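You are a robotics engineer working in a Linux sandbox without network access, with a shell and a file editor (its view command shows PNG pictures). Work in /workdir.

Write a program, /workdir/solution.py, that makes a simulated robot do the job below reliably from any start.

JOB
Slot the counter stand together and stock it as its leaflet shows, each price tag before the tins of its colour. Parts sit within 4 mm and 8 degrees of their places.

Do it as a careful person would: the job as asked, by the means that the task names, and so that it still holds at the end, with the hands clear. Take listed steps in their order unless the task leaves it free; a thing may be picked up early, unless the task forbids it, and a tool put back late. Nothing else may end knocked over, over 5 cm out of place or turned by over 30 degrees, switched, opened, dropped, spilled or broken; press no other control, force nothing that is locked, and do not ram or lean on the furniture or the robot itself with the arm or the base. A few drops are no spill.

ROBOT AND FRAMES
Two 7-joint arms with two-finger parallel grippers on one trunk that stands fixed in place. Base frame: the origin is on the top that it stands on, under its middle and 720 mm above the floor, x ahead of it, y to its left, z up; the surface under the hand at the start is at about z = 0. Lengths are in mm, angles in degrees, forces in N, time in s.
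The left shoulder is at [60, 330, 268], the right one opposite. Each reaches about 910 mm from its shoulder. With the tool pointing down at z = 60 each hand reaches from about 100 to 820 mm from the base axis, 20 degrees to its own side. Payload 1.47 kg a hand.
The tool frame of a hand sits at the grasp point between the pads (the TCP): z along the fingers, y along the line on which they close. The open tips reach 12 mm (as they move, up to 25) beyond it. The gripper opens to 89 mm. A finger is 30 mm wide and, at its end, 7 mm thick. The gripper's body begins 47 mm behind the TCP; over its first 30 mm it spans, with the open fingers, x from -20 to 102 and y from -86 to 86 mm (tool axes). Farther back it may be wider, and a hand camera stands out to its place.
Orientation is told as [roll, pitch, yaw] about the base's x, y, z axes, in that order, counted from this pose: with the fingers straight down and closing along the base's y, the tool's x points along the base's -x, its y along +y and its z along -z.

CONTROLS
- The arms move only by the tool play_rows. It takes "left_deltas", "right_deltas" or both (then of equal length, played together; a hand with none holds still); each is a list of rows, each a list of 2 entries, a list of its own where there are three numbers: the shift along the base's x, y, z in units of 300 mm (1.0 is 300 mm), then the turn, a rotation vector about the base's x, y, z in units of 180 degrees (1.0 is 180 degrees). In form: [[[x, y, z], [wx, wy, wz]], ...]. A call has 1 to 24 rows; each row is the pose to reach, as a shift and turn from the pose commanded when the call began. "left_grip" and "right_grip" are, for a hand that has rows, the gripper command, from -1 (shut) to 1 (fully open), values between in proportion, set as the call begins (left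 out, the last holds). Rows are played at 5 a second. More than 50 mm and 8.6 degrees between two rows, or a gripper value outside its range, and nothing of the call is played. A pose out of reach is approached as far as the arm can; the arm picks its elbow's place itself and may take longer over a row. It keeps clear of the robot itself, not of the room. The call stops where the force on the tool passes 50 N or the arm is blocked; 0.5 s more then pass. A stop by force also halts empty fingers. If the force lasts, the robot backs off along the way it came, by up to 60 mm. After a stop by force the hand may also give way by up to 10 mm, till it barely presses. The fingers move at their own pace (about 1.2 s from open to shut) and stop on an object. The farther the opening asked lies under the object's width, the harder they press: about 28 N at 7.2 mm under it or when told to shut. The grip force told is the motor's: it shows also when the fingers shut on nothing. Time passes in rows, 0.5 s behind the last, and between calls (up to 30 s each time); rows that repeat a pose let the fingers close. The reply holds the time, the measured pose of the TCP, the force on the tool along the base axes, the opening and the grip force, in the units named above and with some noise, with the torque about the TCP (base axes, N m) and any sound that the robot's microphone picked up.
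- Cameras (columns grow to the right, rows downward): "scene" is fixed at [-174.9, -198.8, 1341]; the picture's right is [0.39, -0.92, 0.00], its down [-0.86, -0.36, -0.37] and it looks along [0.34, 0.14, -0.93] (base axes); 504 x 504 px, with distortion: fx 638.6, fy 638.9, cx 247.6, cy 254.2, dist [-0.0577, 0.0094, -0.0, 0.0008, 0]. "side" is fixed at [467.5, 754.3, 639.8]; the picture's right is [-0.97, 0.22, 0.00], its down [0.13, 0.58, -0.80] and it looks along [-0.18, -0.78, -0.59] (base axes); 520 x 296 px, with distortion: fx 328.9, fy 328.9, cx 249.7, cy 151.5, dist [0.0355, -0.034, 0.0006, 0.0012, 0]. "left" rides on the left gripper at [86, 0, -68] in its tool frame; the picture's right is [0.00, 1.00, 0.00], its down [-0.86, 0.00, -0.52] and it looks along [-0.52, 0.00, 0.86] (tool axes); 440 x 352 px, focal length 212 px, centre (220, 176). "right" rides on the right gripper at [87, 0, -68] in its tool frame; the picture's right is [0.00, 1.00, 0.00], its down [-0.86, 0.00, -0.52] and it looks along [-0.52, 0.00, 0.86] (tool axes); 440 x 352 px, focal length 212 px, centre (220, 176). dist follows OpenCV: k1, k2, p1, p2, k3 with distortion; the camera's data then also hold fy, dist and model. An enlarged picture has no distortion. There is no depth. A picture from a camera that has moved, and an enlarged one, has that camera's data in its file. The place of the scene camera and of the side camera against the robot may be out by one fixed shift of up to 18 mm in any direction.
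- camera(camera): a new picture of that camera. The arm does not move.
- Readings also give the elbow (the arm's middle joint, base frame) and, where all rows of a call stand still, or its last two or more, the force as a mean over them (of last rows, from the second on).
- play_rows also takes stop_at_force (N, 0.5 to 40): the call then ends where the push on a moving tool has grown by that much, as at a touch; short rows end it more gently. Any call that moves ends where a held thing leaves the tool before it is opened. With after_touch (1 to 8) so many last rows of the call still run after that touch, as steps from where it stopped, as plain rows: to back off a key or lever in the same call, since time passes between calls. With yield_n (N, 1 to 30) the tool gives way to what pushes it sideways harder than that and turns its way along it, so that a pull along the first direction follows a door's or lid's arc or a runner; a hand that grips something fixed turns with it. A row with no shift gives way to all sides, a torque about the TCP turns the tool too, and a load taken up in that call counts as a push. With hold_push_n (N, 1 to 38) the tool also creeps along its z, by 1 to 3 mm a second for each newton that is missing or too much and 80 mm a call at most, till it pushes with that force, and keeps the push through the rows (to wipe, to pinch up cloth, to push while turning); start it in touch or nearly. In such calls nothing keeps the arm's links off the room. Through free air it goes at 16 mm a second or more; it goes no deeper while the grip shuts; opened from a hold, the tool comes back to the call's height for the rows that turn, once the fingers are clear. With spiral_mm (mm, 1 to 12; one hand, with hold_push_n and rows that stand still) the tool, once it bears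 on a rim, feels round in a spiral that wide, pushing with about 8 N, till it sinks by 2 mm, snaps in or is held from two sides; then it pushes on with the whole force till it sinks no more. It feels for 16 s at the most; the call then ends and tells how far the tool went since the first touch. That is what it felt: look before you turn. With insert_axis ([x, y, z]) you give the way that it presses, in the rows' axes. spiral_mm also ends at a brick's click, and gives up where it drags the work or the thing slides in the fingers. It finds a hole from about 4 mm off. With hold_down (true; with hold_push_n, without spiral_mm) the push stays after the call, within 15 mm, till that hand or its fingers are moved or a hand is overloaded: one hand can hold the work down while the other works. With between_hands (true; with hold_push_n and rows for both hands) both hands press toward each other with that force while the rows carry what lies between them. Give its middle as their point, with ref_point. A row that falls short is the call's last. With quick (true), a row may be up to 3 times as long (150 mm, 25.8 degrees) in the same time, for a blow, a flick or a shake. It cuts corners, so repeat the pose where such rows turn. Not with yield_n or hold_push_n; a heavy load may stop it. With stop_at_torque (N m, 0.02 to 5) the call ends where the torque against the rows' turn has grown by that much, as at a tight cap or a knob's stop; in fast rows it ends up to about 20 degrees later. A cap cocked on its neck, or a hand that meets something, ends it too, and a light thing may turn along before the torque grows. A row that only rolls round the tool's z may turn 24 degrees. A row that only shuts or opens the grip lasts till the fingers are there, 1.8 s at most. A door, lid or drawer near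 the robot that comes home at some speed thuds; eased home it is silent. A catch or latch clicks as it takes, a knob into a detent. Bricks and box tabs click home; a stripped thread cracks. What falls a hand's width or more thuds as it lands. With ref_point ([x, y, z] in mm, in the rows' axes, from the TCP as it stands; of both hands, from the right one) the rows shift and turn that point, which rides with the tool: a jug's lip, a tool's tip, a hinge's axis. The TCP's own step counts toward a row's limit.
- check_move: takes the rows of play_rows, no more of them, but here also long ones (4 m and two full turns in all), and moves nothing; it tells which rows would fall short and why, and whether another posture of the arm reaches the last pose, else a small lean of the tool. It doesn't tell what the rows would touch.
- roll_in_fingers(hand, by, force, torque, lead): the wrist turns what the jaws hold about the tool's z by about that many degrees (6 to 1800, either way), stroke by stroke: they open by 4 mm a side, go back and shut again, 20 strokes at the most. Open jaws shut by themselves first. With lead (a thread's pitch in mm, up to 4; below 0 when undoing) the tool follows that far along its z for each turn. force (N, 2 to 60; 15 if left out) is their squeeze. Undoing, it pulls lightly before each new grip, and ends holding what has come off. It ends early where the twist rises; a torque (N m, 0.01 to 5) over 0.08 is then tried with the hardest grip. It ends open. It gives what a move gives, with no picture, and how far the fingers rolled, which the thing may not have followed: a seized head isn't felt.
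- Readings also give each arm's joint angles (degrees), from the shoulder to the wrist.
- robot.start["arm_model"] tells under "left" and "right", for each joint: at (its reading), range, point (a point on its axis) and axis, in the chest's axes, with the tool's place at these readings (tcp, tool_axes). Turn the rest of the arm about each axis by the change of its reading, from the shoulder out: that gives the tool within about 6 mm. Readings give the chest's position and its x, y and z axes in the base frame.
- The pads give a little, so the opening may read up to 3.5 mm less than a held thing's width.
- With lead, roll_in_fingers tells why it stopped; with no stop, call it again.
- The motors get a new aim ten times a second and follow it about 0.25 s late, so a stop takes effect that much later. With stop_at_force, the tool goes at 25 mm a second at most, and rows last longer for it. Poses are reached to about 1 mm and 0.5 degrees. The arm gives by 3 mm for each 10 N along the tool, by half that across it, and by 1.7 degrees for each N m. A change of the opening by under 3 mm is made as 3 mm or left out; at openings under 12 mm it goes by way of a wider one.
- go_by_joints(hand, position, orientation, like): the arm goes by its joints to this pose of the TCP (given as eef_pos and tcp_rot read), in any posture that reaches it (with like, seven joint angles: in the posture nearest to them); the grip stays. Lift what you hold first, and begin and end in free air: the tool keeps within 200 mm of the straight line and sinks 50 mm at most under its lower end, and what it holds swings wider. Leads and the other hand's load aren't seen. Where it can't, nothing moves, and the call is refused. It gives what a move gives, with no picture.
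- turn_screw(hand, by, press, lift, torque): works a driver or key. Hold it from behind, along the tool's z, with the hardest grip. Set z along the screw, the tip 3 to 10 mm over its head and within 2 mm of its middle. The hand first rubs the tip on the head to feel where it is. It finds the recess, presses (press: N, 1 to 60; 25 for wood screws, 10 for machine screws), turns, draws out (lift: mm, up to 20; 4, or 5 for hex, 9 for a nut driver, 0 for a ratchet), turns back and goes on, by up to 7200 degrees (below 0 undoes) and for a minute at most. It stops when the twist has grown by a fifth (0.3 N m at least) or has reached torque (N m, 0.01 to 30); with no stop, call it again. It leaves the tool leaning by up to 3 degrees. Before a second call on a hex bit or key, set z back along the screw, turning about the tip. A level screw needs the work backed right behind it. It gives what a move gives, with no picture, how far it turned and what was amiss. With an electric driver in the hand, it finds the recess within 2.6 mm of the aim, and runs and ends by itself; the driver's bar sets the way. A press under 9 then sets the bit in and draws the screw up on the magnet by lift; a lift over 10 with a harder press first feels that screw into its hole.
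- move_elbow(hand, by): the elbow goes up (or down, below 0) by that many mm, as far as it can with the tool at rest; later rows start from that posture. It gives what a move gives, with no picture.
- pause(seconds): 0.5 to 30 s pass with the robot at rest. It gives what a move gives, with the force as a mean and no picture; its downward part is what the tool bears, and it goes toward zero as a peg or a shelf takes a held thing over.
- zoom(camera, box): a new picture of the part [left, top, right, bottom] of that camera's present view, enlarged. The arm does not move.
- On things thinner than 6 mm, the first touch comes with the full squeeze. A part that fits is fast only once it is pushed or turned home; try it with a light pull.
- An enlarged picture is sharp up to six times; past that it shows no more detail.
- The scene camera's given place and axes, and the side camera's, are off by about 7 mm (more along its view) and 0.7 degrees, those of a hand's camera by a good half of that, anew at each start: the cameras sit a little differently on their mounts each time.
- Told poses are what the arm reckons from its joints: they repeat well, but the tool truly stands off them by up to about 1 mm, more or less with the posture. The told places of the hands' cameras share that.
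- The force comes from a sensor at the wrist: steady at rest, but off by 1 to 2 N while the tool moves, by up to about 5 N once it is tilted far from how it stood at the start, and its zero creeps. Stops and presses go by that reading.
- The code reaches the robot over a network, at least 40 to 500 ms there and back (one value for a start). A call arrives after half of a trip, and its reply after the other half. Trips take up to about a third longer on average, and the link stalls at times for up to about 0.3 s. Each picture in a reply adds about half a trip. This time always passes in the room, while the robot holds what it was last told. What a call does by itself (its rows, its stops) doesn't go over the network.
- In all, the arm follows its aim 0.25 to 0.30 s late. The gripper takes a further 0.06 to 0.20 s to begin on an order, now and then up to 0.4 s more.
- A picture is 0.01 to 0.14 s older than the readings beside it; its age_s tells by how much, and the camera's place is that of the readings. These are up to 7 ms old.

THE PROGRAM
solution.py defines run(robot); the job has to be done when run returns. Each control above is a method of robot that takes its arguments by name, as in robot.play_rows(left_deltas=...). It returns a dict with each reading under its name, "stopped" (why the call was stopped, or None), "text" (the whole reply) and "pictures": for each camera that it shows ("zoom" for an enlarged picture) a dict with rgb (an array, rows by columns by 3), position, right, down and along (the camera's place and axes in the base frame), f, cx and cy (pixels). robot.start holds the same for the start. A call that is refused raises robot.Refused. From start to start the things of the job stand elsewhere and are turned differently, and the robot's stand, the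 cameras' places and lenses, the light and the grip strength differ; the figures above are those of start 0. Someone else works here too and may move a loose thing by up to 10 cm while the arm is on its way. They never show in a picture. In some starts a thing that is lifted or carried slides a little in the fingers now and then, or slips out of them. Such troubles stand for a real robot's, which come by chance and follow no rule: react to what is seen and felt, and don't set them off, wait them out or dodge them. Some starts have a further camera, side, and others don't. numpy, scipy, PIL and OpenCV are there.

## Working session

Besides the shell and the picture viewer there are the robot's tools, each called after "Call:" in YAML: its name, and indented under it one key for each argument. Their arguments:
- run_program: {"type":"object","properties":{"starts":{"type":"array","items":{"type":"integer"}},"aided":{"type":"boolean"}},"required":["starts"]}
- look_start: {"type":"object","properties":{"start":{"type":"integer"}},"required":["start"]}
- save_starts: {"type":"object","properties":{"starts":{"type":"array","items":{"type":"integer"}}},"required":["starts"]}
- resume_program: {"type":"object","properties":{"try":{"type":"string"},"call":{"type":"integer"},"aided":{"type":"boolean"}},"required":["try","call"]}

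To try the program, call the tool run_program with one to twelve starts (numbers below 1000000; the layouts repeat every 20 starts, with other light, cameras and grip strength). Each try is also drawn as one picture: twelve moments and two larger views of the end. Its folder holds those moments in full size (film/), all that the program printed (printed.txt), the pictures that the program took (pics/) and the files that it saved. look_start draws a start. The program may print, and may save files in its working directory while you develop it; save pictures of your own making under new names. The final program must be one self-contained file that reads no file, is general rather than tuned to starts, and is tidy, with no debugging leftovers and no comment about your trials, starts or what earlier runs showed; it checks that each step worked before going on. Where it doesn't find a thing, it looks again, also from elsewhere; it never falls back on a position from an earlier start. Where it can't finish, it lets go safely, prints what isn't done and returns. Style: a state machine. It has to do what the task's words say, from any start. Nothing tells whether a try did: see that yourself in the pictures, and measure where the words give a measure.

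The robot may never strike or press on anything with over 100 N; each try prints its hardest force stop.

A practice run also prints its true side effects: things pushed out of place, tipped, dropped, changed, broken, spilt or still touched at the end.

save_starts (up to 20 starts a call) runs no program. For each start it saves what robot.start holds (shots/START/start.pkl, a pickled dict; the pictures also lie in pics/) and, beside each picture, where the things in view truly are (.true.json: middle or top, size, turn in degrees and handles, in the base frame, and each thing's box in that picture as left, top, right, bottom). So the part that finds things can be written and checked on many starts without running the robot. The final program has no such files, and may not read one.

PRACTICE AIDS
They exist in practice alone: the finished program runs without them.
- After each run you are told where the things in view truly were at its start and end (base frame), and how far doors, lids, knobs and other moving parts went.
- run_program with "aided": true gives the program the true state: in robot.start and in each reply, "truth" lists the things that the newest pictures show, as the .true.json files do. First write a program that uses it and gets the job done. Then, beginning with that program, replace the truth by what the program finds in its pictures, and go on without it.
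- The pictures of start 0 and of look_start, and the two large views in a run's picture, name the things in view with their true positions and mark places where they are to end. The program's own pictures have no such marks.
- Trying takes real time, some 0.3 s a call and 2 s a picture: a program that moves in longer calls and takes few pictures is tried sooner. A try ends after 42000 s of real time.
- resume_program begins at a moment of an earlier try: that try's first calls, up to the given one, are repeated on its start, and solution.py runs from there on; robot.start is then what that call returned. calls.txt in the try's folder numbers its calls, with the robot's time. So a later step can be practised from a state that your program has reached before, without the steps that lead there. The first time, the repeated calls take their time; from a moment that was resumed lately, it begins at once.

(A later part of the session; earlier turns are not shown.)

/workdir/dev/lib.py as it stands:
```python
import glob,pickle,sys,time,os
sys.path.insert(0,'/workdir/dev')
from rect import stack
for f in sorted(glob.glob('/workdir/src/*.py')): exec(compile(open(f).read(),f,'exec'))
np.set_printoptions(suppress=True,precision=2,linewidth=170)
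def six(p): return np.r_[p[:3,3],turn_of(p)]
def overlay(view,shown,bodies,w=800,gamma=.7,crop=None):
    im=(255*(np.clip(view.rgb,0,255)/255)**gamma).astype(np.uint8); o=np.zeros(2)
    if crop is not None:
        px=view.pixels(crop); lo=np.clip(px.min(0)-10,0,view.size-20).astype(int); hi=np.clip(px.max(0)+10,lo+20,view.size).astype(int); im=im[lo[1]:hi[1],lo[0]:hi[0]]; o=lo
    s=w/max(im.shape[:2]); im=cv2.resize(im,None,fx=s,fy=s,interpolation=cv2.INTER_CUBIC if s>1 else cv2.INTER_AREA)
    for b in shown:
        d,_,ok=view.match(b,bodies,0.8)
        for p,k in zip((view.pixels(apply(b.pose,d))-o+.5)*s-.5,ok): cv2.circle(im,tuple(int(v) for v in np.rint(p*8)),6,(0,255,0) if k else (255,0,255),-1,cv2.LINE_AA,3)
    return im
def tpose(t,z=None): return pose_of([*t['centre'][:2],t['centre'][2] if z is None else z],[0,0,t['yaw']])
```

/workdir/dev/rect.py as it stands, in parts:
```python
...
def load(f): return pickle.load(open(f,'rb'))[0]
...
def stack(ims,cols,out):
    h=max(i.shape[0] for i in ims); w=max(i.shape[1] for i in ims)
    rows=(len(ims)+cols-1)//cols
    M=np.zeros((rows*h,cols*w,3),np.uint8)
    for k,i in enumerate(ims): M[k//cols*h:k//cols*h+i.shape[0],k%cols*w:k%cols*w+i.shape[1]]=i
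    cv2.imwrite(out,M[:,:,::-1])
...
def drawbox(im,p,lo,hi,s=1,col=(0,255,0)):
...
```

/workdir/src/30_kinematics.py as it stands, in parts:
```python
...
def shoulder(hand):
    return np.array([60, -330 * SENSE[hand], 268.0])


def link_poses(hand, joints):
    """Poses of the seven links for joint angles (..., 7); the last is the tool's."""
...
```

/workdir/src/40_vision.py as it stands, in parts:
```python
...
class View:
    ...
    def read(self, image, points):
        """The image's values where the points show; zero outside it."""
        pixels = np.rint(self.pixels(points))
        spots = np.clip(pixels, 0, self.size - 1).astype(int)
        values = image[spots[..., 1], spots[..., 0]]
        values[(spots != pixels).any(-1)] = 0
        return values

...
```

View /workdir/my/m.png

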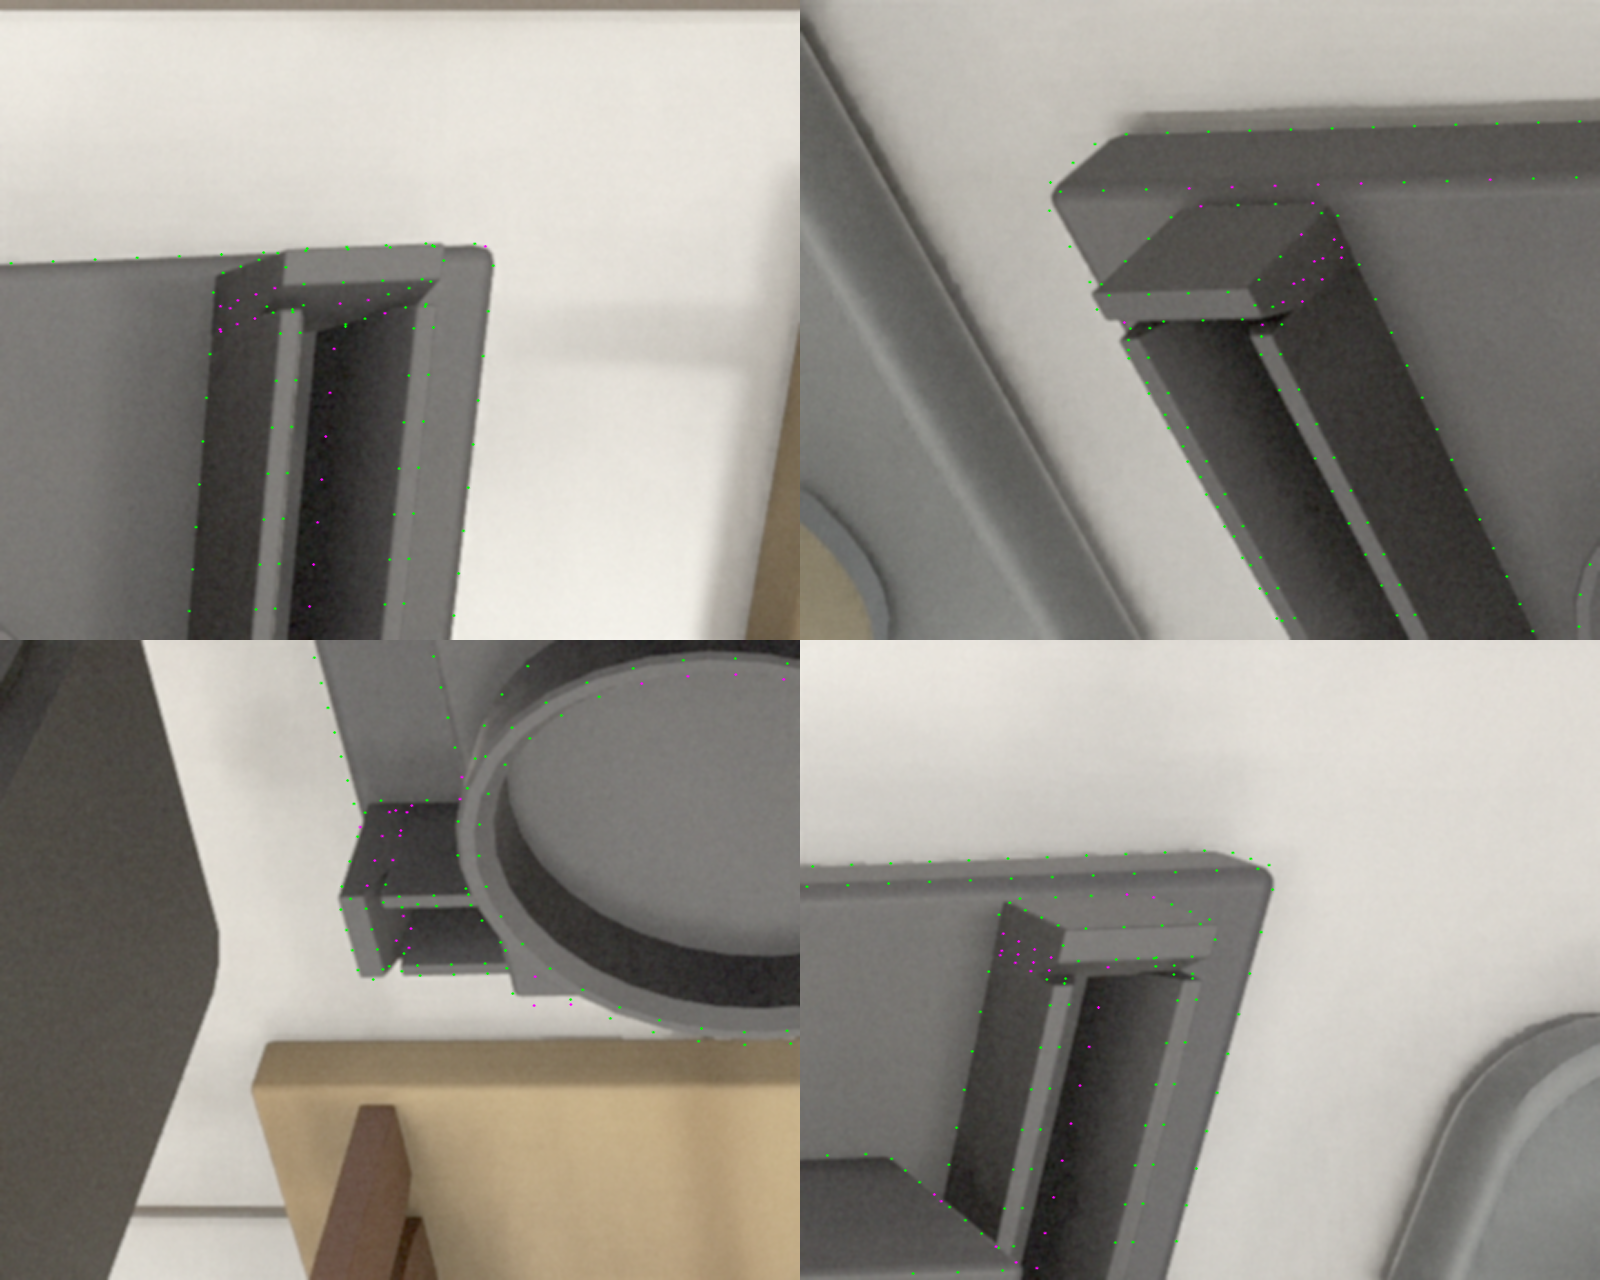

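```bash
cd /workdir && cat > dev/t3.py <<'EOF'
exec(open('/workdir/dev/lib.py').read())
import json
def truth(k):
    T={}
    for f in sorted(glob.glob(f'shots/{k}/pics/*.true.json')):
        j=json.load(open(f)); j=j if isinstance(j,list) else j.get('things',j)
        for t in j: T[(t['name'],tuple(t['centre']))]=t
    return list(T.values())
if __name__=='__main__':
  ims=[]
  for k in range(20):
    s=pickle.load(open(f'shots/{k}/start.pkl','rb')); T=truth(k)
    g=lambda n:[(t['centre'],t['yaw']) for t in T if n in t['name']]
    print(k,np.round(s['left_eef_pos']),np.round(s['right_eef_pos']),np.round(s['right_joint angles'])[:3],'mp',g('multipack'),'leaf',g('leaflet'),'foot',g('foot'),np.round(s['pictures']['scene']['position']))
    ims.append(cv2.resize(s['pictures']['scene']['rgb'],(320,320),interpolation=cv2.INTER_AREA))
  stack(ims,5,'my/m.png')
  for j in ([0,-45,0,105,0,120,0],[0,-55,0,115,0,120,0],[0,-45,0,120,0,105,0],[0,-40,0,125,0,95,0],[0,-30,0,125,0,110,0],[0,-60,0,125,0,115,0]): L=link_poses('right',j); print(j,L[-1][:3,3]-shoulder('right')*[1,1,0],L[3][:3,3])
EOF
python3 dev/t3.py
```

```text
0 [462.  25. 340.] [ 354. -297.  356.] [ 56. -44. -31.] mp [([501.0, -406.0, 257.0], 87.0)] leaf [] foot [([317.0, -1.0, 27.0], -88.0)] [-175. -199. 1341.]
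1 [463.   6. 281.] [ 340. -314.  345.] [ 66. -54. -35.] mp [([501.0, -406.0, 257.0], 87.0)] leaf [] foot [([252.0, 29.0, 27.0], 172.0)] [-106. -131. 1023.]
2 [396. 240. 357.] [304. -99. 335.] [ 44. -28.  -0.] mp [([459.0, -305.0, 257.0], 84.0)] leaf [] foot [([221.0, 92.0, 27.0], -30.0)] [ -59.  288. 1064.]
3 [492.  26. 299.] [ 357. -440.  288.] [-65. -40.  34.] mp [([501.0, -456.0, 257.0], 87.0)] leaf [] foot [([295.0, -32.0, 27.0], 13.0)] [ 285.   -1. 1070.]
4 [390.  36. 278.] [ 345. -308.  357.] [ 57. -47. -32.] mp [([501.0, -406.0, 257.0], 87.0)] leaf [] foot [([244.0, 16.0, 27.0], 15.0)] [  62. -205. 1029.]
5 [390. -30. 288.] [ 349. -504.  304.] [-58. -30.  22.] mp [([501.0, -506.0, 257.0], 87.0)] leaf [] foot [([271.0, -100.0, 27.0], 150.0)] [ 132.  -46. 1062.]
6 [463.   6. 318.] [ 343. -311.  357.] [ 57. -48. -32.] mp [([501.0, -406.0, 257.0], 87.0)] leaf [] foot [([267.0, -4.0, 27.0], -15.0)] [ 191. -131. 1085.]
7 [390. -32. 320.] [ 365. -493.  279.] [-62. -30.  28.] mp [([501.0, -456.0, 257.0], 87.0)] leaf [] foot [([350.0, -34.0, 27.0], -91.0)] [ 542.   33. 1019.]
8 [463. -10. 311.] [ 152. -609.  311.] [-67. -37.  -3.] mp [] leaf [([565.0, 73.0, 133.0], -92.0)] foot [([306.0, -96.0, 27.0], -98.0)] [ -50.  -24. 1071.]
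9 [534.  69. 275.] [ 352. -371.  331.] [-50. -43.  28.] mp [([501.0, -406.0, 257.0], 87.0)] leaf [] foot [([255.0, 4.0, 27.0], 78.0)] [  24.  -13. 1093.]
10 [462.  19. 336.] [ 351. -302.  357.] [ 57. -46. -32.] mp [([501.0, -406.0, 257.0], 87.0)] leaf [] foot [([352.0, 2.0, 27.0], -180.0)] [ 194.  -75. 1059.]
11 [390.  34. 303.] [ 294. -258.  262.] [ 54. -55. -26.] mp [([454.0, -404.0, 257.0], 86.0)] leaf [] foot [([322.0, 2.0, 27.0], 92.0)] [ -99. -153. 1020.]
12 [529.  35. 272.] [ 336. -318.  357.] [ 58. -51. -32.] mp [([501.0, -406.0, 257.0], 87.0)] leaf [] foot [([334.0, -34.0, 27.0], -1.0)] [  34.  -77. 1036.]
13 [344. 188. 340.] [ 377. -109.  284.] [ 47. -18. -10.] mp [([501.0, -306.0, 257.0], 87.0)] leaf [] foot [([266.0, 106.0, 27.0], -147.0)] [-108.   94. 1001.]
14 [378. 100. 321.] [ 353. -299.  348.] [ 72. -54. -38.] mp [([501.0, -406.0, 257.0], 87.0)] leaf [] foot [([326.0, 8.0, 27.0], -84.0)] [-114. -135. 1409.]
15 [463.  15. 342.] [ 349. -304.  345.] [ 72. -55. -38.] mp [([501.0, -406.0, 257.0], 87.0)] leaf [] foot [([281.0, 3.0, 27.0], 174.0)] [  94. -169. 1094.]
16 [376. 108. 302.] [ 332. -209.  357.] [ 60. -39. -23.] mp [([501.0, -356.0, 257.0], 87.0)] leaf [] foot [([357.0, 47.0, 27.0], 104.0)] [-118.   32. 1031.]
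17 [457.  76. 275.] [ 379. -265.  317.] [ 72. -45. -42.] mp [([501.0, -406.0, 257.0], 87.0)] leaf [] foot [([328.0, 10.0, 27.0], -94.0)] [  -6. -103. 1021.]
18 [463.  -9. 352.] [ 359. -292.  354.] [ 73. -51. -38.] mp [([501.0, -406.0, 257.0], 87.0)] leaf [] foot [([286.0, -30.0, 27.0], -1.0)] [ -19.  -55. 1024.]
19 [463.  17. 329.] [ 343. -311.  356.] [ 57. -48. -32.] mp [([501.0, -406.0, 257.0], 87.0)] leaf [] foot [([318.0, 7.0, 27.0], -92.0)] [ 146.  -93. 1111.]
[0, -45, 0, 105, 0, 120, 0] [163.8    0.   503.67] [-110.06 -330.    512.31]
[0, -55, 0, 115, 0, 120, 0] [123.96   0.   470.43] [-149.9  -330.    479.06]
[0, -45, 0, 120, 0, 105, 0] [216.71   0.   428.81] [-110.06 -330.    512.31]
[0, -40, 0, 125, 0, 95, 0] [262.32   0.   386.25] [ -88.12 -330.    526.2 ]
[0, -30, 0, 125, 0, 110, 0] [211.41   0.   339.37] [ -41.03 -330.    548.  ]
[0, -60, 0, 125, 0, 115, 0] [126.16   0.   427.95] [-167.5  -330.    459.97]
```

View /workdir/my/m.png

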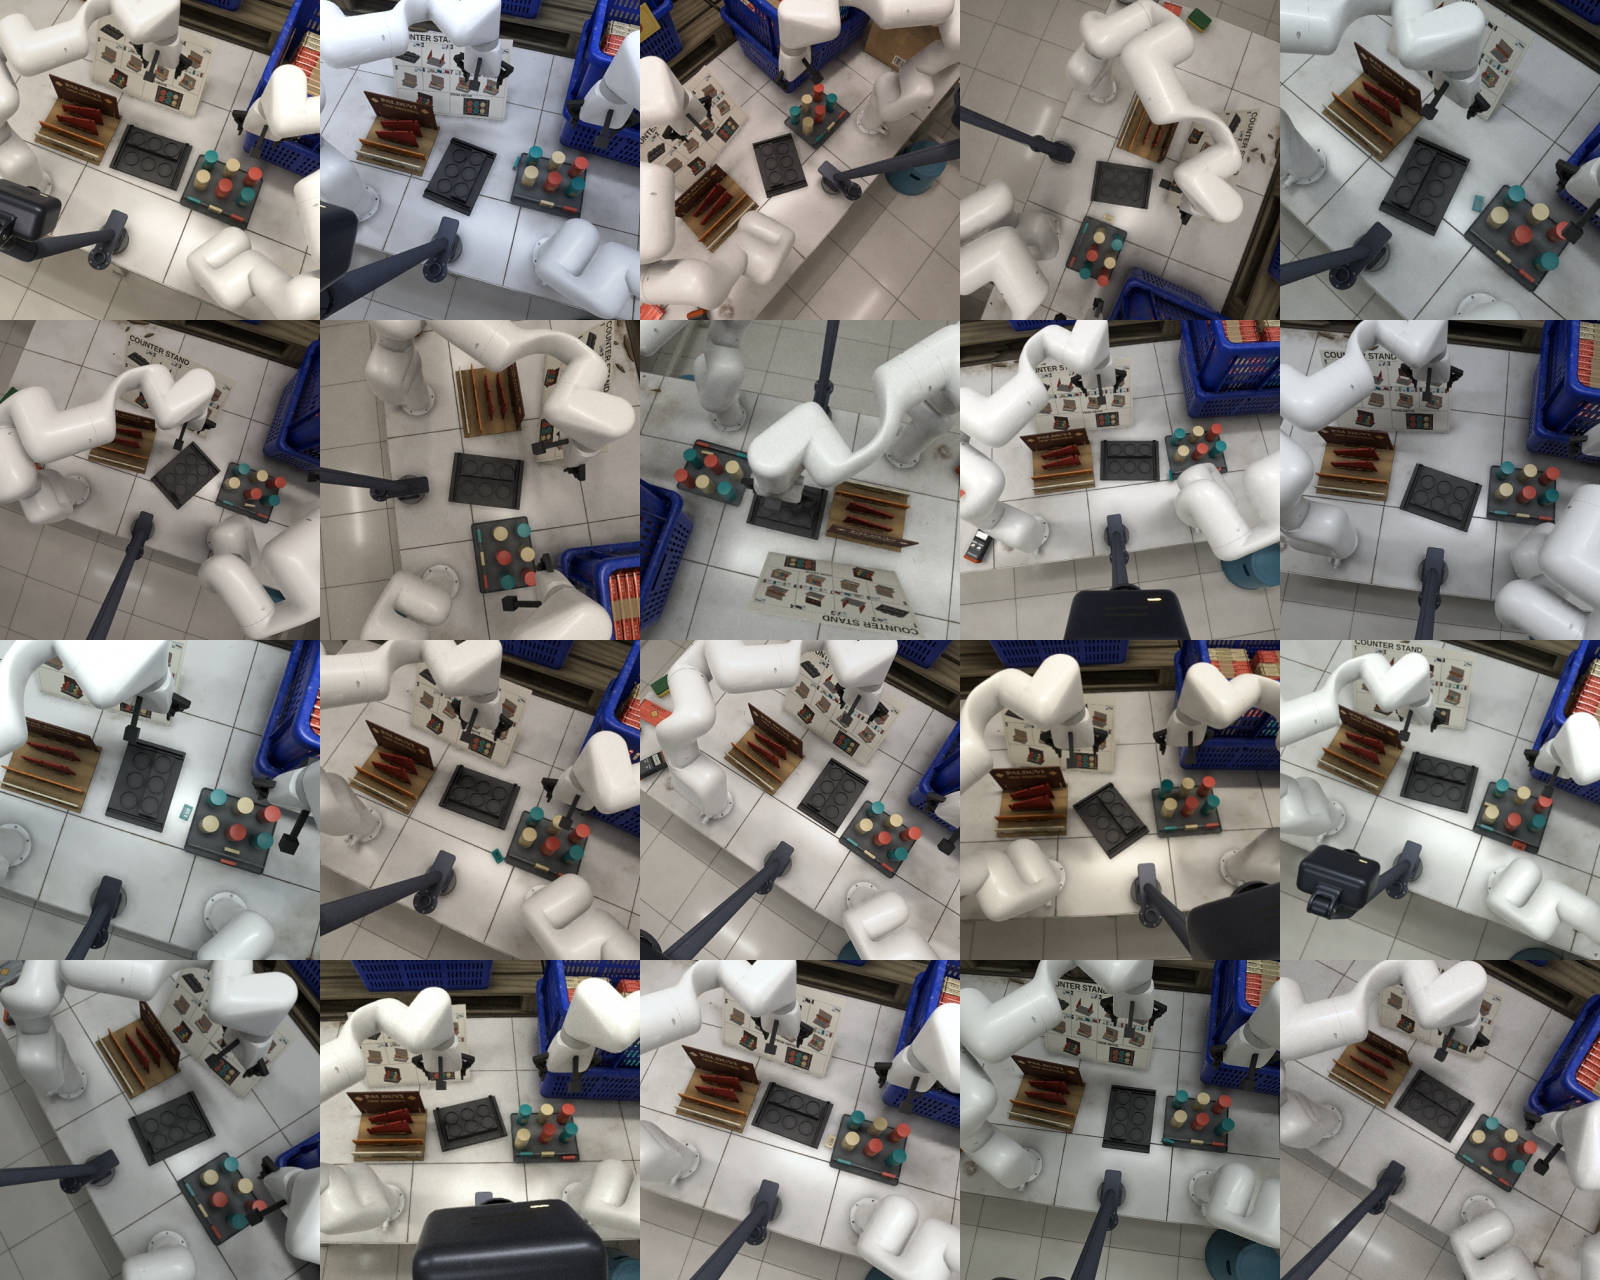

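```bash
cd /workdir && ls runs/006_start0/*.pkl && cat > dev/t4.py <<'EOF'
exec(open('/workdir/dev/lib.py').read())
from rect import drawbox
ims=[]
s=pickle.load(open('shots/0/start.pkl','rb'))
ps=[pickle.load(open(f,'rb'))[0] for f in sorted(glob.glob('runs/006_start0/*.pkl'))]
for p in ps+[s['pictures']['side']]:
    p={k:(np.array(v) if isinstance(v,list) else v) for k,v in p.items()}
    sc=520/p['rgb'].shape[1]; im=cv2.resize((255*(p['rgb']/255)**.7).astype(np.uint8),None,fx=sc,fy=sc); print(p['position'],p['along'])
    drawbox(im,p,(430,-850,240),(830,-250,480),sc); drawbox(im,p,(470,-800,0),(790,-300,0.1),sc,(255,0,0)); ims.append(im)
stack(ims,3,'my/m.png')
EOF
python3 dev/t4.py
```

```text
runs/006_start0/e_l0.pkl
runs/006_start0/e_l1.pkl
runs/006_start0/e_l2.pkl
runs/006_start0/e_l3.pkl
runs/006_start0/e_l4.pkl
runs/006_start0/e_l5.pkl
runs/006_start0/e_l6.pkl
runs/006_start0/e_r0.pkl
runs/006_start0/e_r1.pkl
runs/006_start0/e_r2.pkl
runs/006_start0/e_r3.pkl
runs/006_start0/e_scene.pkl
runs/006_start0/e_side.pkl
[ 60.6 715.9 547.5] [ 0.   -0.52 -0.86]
[329.6 158.8 406.1] [ 0.   -0.91 -0.41]
[175.7  94.7 406. ] [ 0.46 -0.79 -0.41]
[500.5 153.9 484.2] [-0.   -0.78 -0.63]
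[386.8 179.9 372.8] [-0.63 -0.36 -0.69]
[385.2  -2.1 398.3] [-0.52  0.01 -0.86]
[ 50.2 300.2 443.3] [-0.   -0.72 -0.7 ]
[  61.1 -715.   547.7] [-0.    0.52 -0.86]
[ 330.9 -205.3  505.4] [-0.    0.83 -0.55]
[ 210.7 -101.5  433.6] [ 0.67  0.39 -0.63]
[ 228.2 -350.5  641.8] [ 0.36  0.   -0.93]
[-174.9 -198.8 1341. ] [ 0.34  0.14 -0.93]
[467.5 754.3 639.8] [-0.18 -0.78 -0.59]
[467.5 754.3 639.8] [-0.18 -0.78 -0.59]
```

View /workdir/my/m.png

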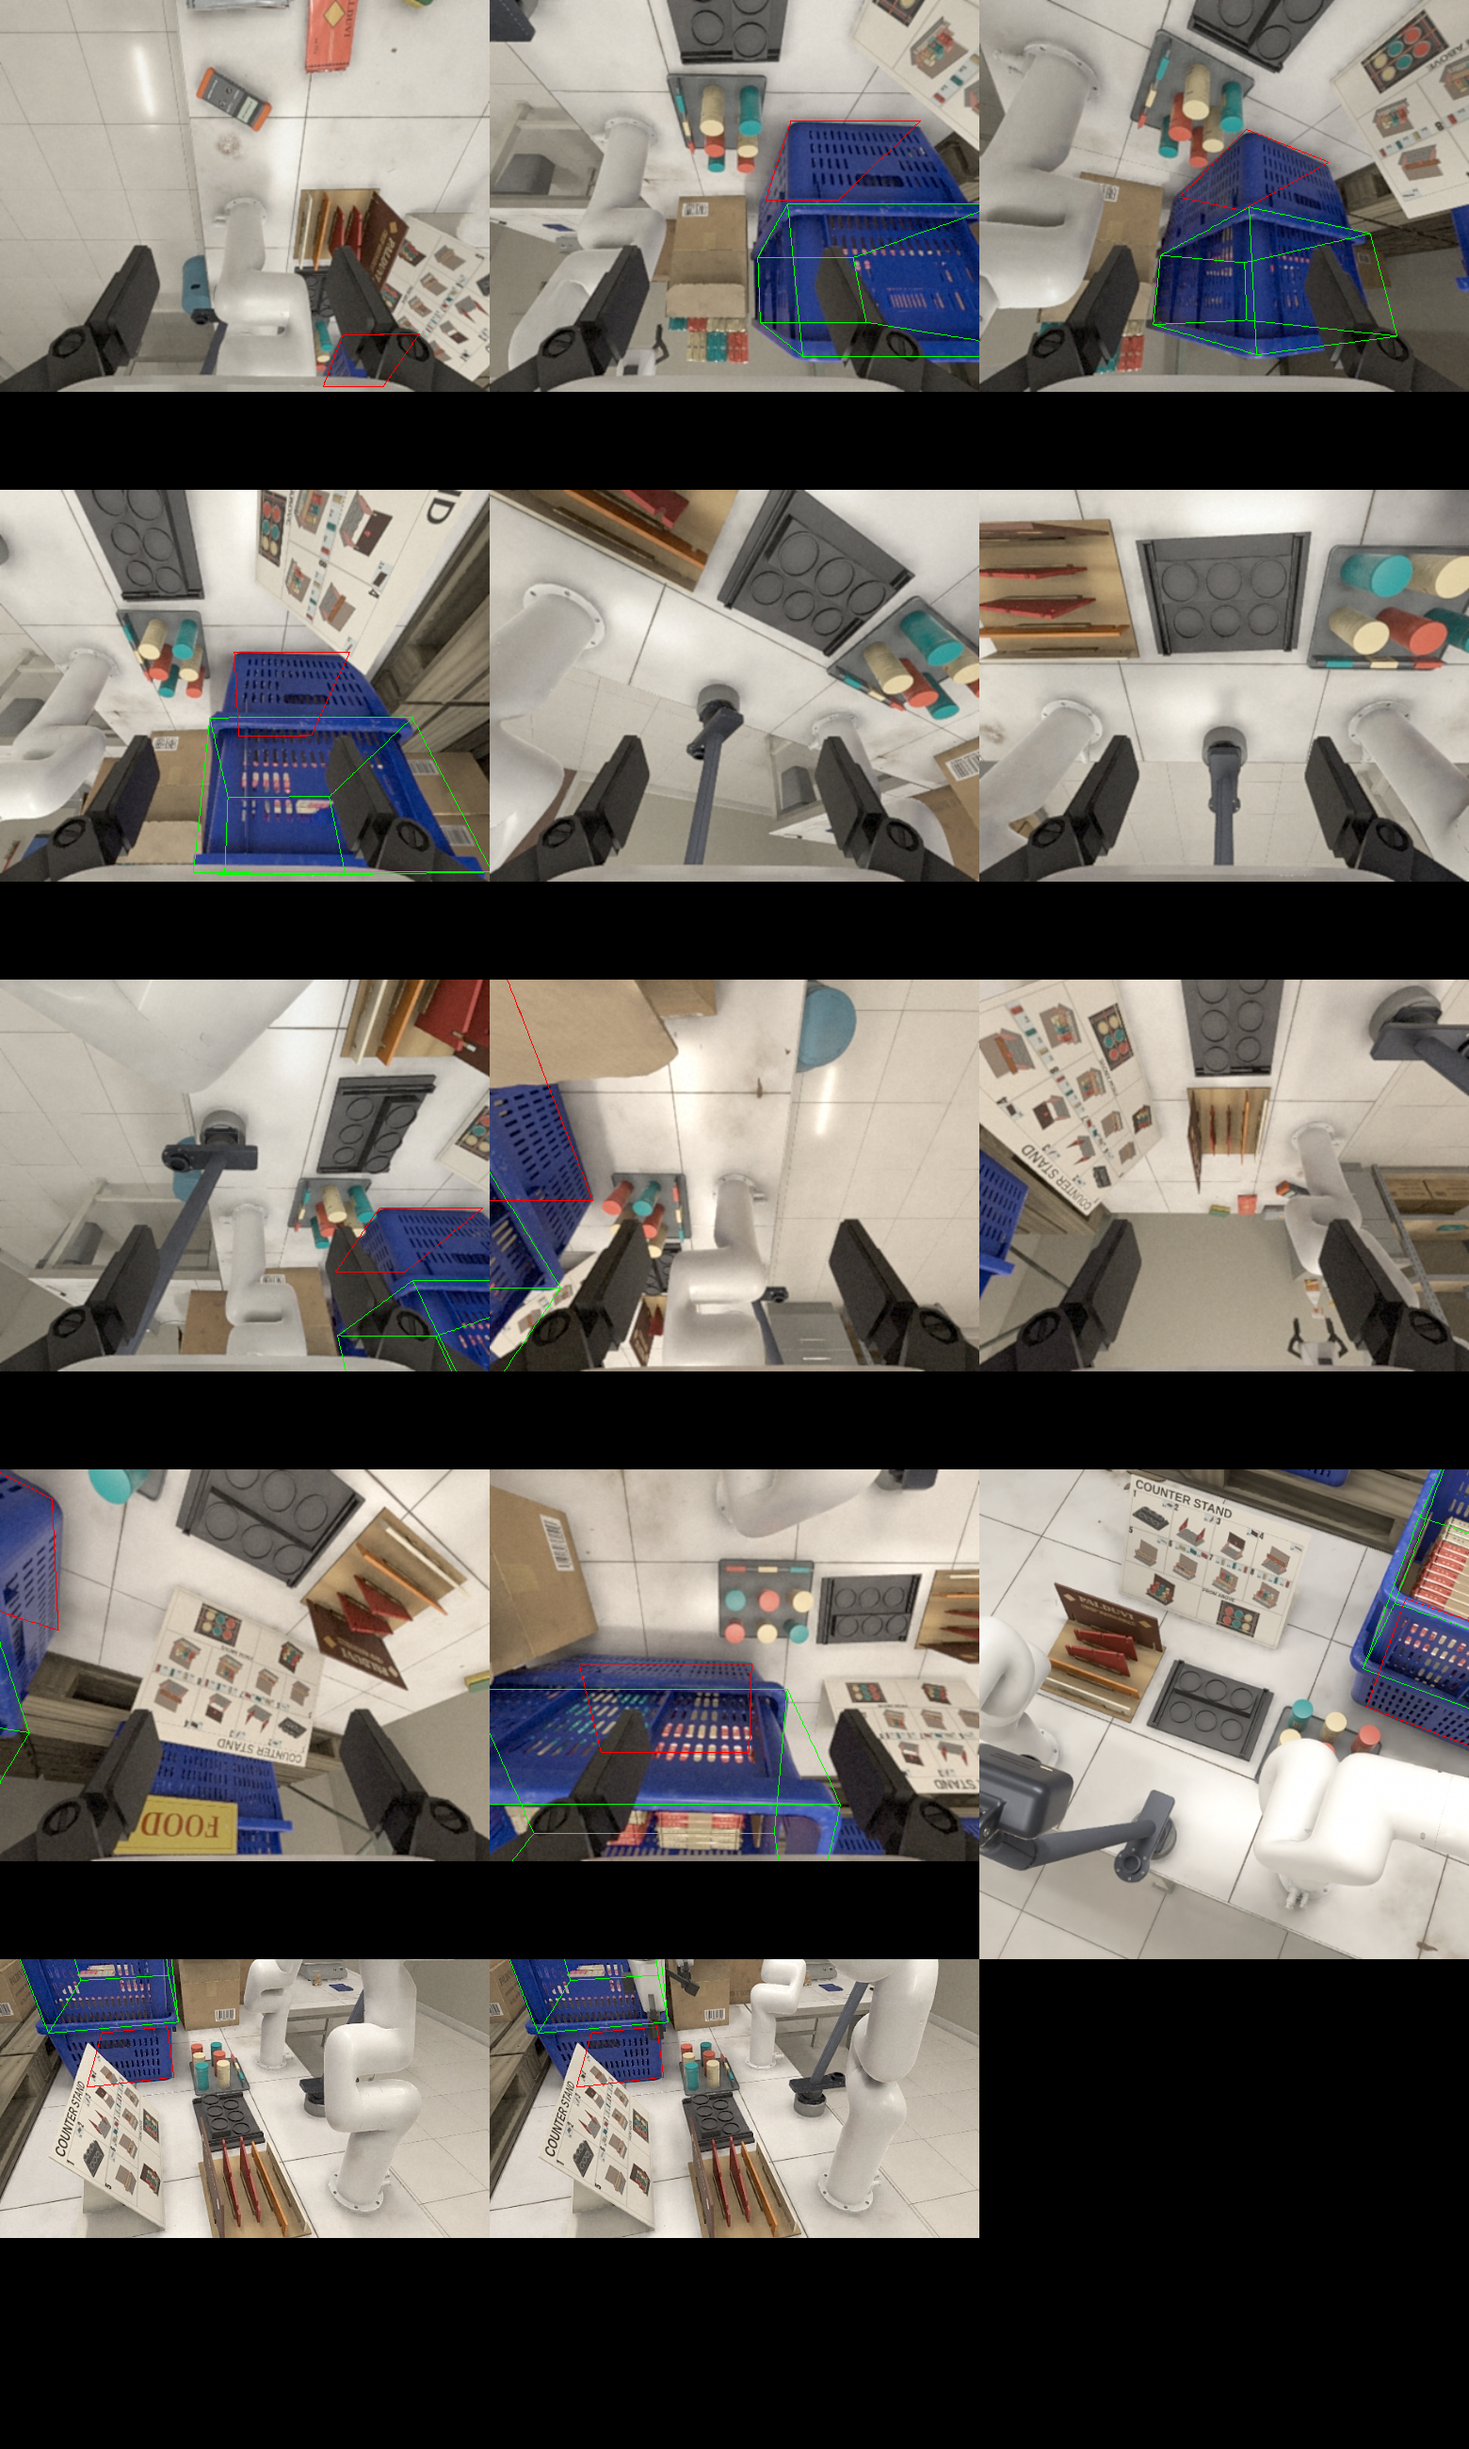

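```bash
cd /workdir && cat >> dev/lib.py <<'EOF'
import json
def truth(k):
    T={}
    for f in sorted(glob.glob(f'/workdir/shots/{k%20}/pics/*.true.json')):
        j=json.load(open(f)); j=j if isinstance(j,list) else j.get('things',j)
        for t in j: T[(t['name'],tuple(t['centre']))]=t
    return list(T.values())
EOF
cat > dev/t3.py <<'EOF'
exec(open('/workdir/dev/lib.py').read())
for k in range(20):
    T=truth(k); o=f'{k:2d} '
    for t in T:
        c=np.array(t['centre'])
        if 'low front' in t['name']: o+=f"front {(c-shoulder('left'))[:2].astype(int)} "
    for t in sorted(T,key=lambda t:t['name']):
        c=np.array(t['centre'])
        if 'tag' in t['name']: o+=f"| {t['name'][:3]} {(c-shoulder('right')*[1,1,0]).astype(int)} y{t['yaw']:.0f} t{t.get('tilt',0):.0f} "
    print(o,sorted(int(t['yaw']) for t in T if 'wafer tin' in t['name']))
print(pickle.load(open('shots/0/start.pkl','rb'))['arm_model']['right'])
EOF
python3 dev/t3.py | cut -c1-900
```

```text
 0 front [170 -45] | pan [158 134  26] y-91 t0 | str [156 -18  26] y-91 t0 | van [157  58  26] y-91 t0  [-91, -91, -91, -91, -91, -91]
 1 front [167 -40] | pan [284 179  14] y-10 t0 | str [160 -26  26] y-90 t0 | van [160  50  26] y-90 t0  [-90, -90, -90, -90, -90, -90]
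 2 front [118  73] | pan [110 226  26] y-90 t0 | str [110  74  26] y-90 t0 | van [110 150  26] y-90 t0  [-90, -90, -90, -90, -90, -90]
 3 front [167 -90] | pan [160  76  26] y-90 t0 | str [160 -76  26] y-90 t0 | van [235 142   5] y-178 t90  [-90, -90, -90, -90, -90, -90]
 4 front [167 -40] | pan [237 193   5] y-154 t90 | str [160 -26  26] y-90 t0 | van [160  50  26] y-90 t0  [-101, -90, -90, -90, -90, -90]
 5 front [ 168 -134] | pan [153  30  26] y-92 t0 | str [ 147 -122   26] y-92 t0 | van [173 -62  18] y100 t0  [-92, -92, -92, -92, -92, 93]
 6 front [167 -40] | pan [154 143  26] y-90 t0 | str [154  -9  26] y-90 t0 | van [154  67  26] y-90 t0  [-90, -90, -90, -90, -90, -90]
 7 front [167 -90] | pan [152 100  26] y-94 t0 | str [142 -52  26] y-94 t0 | van [167 -28  18] y88 t0  [-94, -94, -94, -94, -94, -94]
 8 front [ 167 -140] | pan [151  74  19] y-6 t29 | str [ 143 -112   24] y114 t5 | van [160 -50  26] y-90 t0  [-90, -90, -90, -90, -90, -90]
 9 front [171  -8] | pan [160 126  26] y-90 t0 | str [160 -26  26] y-90 t0 | van [160  50  26] y-90 t0  [-90, -90, -90, -90, -90, -90]
10 front [167 -40] | pan [246 193   5] y174 t90 | str [144  39  18] y91 t0 | van [178  38  18] y91 t0  [-90, -90, -90, -90, -90, -90]
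11 front [119   4] | pan [ 86 192  10] y-128 t116 | str [105 -28  26] y-89 t0 | van [103  48  26] y-89 t0  [-89, -89, -89, -89, -89, -89]
12 front [168 -41] | pan [150 145  26] y-93 t0 | str [142  -7  26] y-93 t0 | van [146  69  26] y-93 t0  [-93, -93, -93, -93, -93, 164]
13 front [169  66] | pan [148 224  26] y-88 t0 | str [153  72  26] y-88 t0 | van [150 148  26] y-88 t0  [-88, -88, -88, -88, -88, -88]
14 front [169  -8] | pan [160 126  26] y-90 t0 | str [145   1  17] y-90 t44 | van [242 138  18] y-89 t0  [-128, -90, -90, -90, -90, 0]
15 front [167 -40] | pan [160 126  26] y-90 t0 | str [160 -26  26] y-90 t0 | van [160  50  26] y-90 t0  [-90, -90, -90, -90, -90, 51]
16 front [167  10] | pan [160 176  26] y-90 t0 | str [146  25  18] y-88 t0 | van [160 100  26] y-90 t0  [-179, -90, -90, -90, -90, -90]
17 front [167 -40] | pan [149 126  26] y-90 t0 | str [148 -26  26] y-90 t0 | van [209 185   5] y-5 t90  [-90, -90, -90, -90, -90, 23]
18 front [170 -24] | pan [151 154  22] y83 t12 | str [160 -26  26] y-90 t0 | van [160  50  26] y-90 t0  [-90, -90, -90, -90, -90, -69]
19 front [167 -40] | pan [148 132  26] y-93 t0 | str [141 -19  26] y-93 t0 | van [145  56  26] y-93 t0  [-93, -93, -93, -93, -93, 2]
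{'at': [56.55, -44.4, -31.35, 125.94, -21.46, 93.69, -148.4], 'range': [[-175.0, 175.0], [-116.0, 118.0], [-175.0, 175.0], [-3.0, 181.0], [-175.0, 175.0], [-95.0, 178.0], [-175.0, 175.0]], 'point': [[60.0, -330.0, 0.0], [60.0, -330.0, 0.0], [-53.0, -501.0, 209.4], [-12.6, -489.4, 240.7], [289.5, -336.9, 334.8], [289.5, -336.9, 334.8], [354.3, -297.2, 237.8]], 'axis': [[0.0, 0.0, 1.0], [-0.8344, 0.5512, 0.0], [-0.3857, -0.5838, 0.7145], [-0.5077, 0.7809, 0.364], [0.8501, 0.5226, 0.0645], [-0.5237, 0.8519, -0.0012], [0.0006, -0.001, -1.0]], 'slides': [False, False, False, False, False, False, False], 'tcp': [354.4, -297.3, 88.0], 'tool_axes': [[-1.0, 0.0004, -0.0006], [0.0004, 1.0, -0.001], [0.0006, -0.001, -1.0]]}
```

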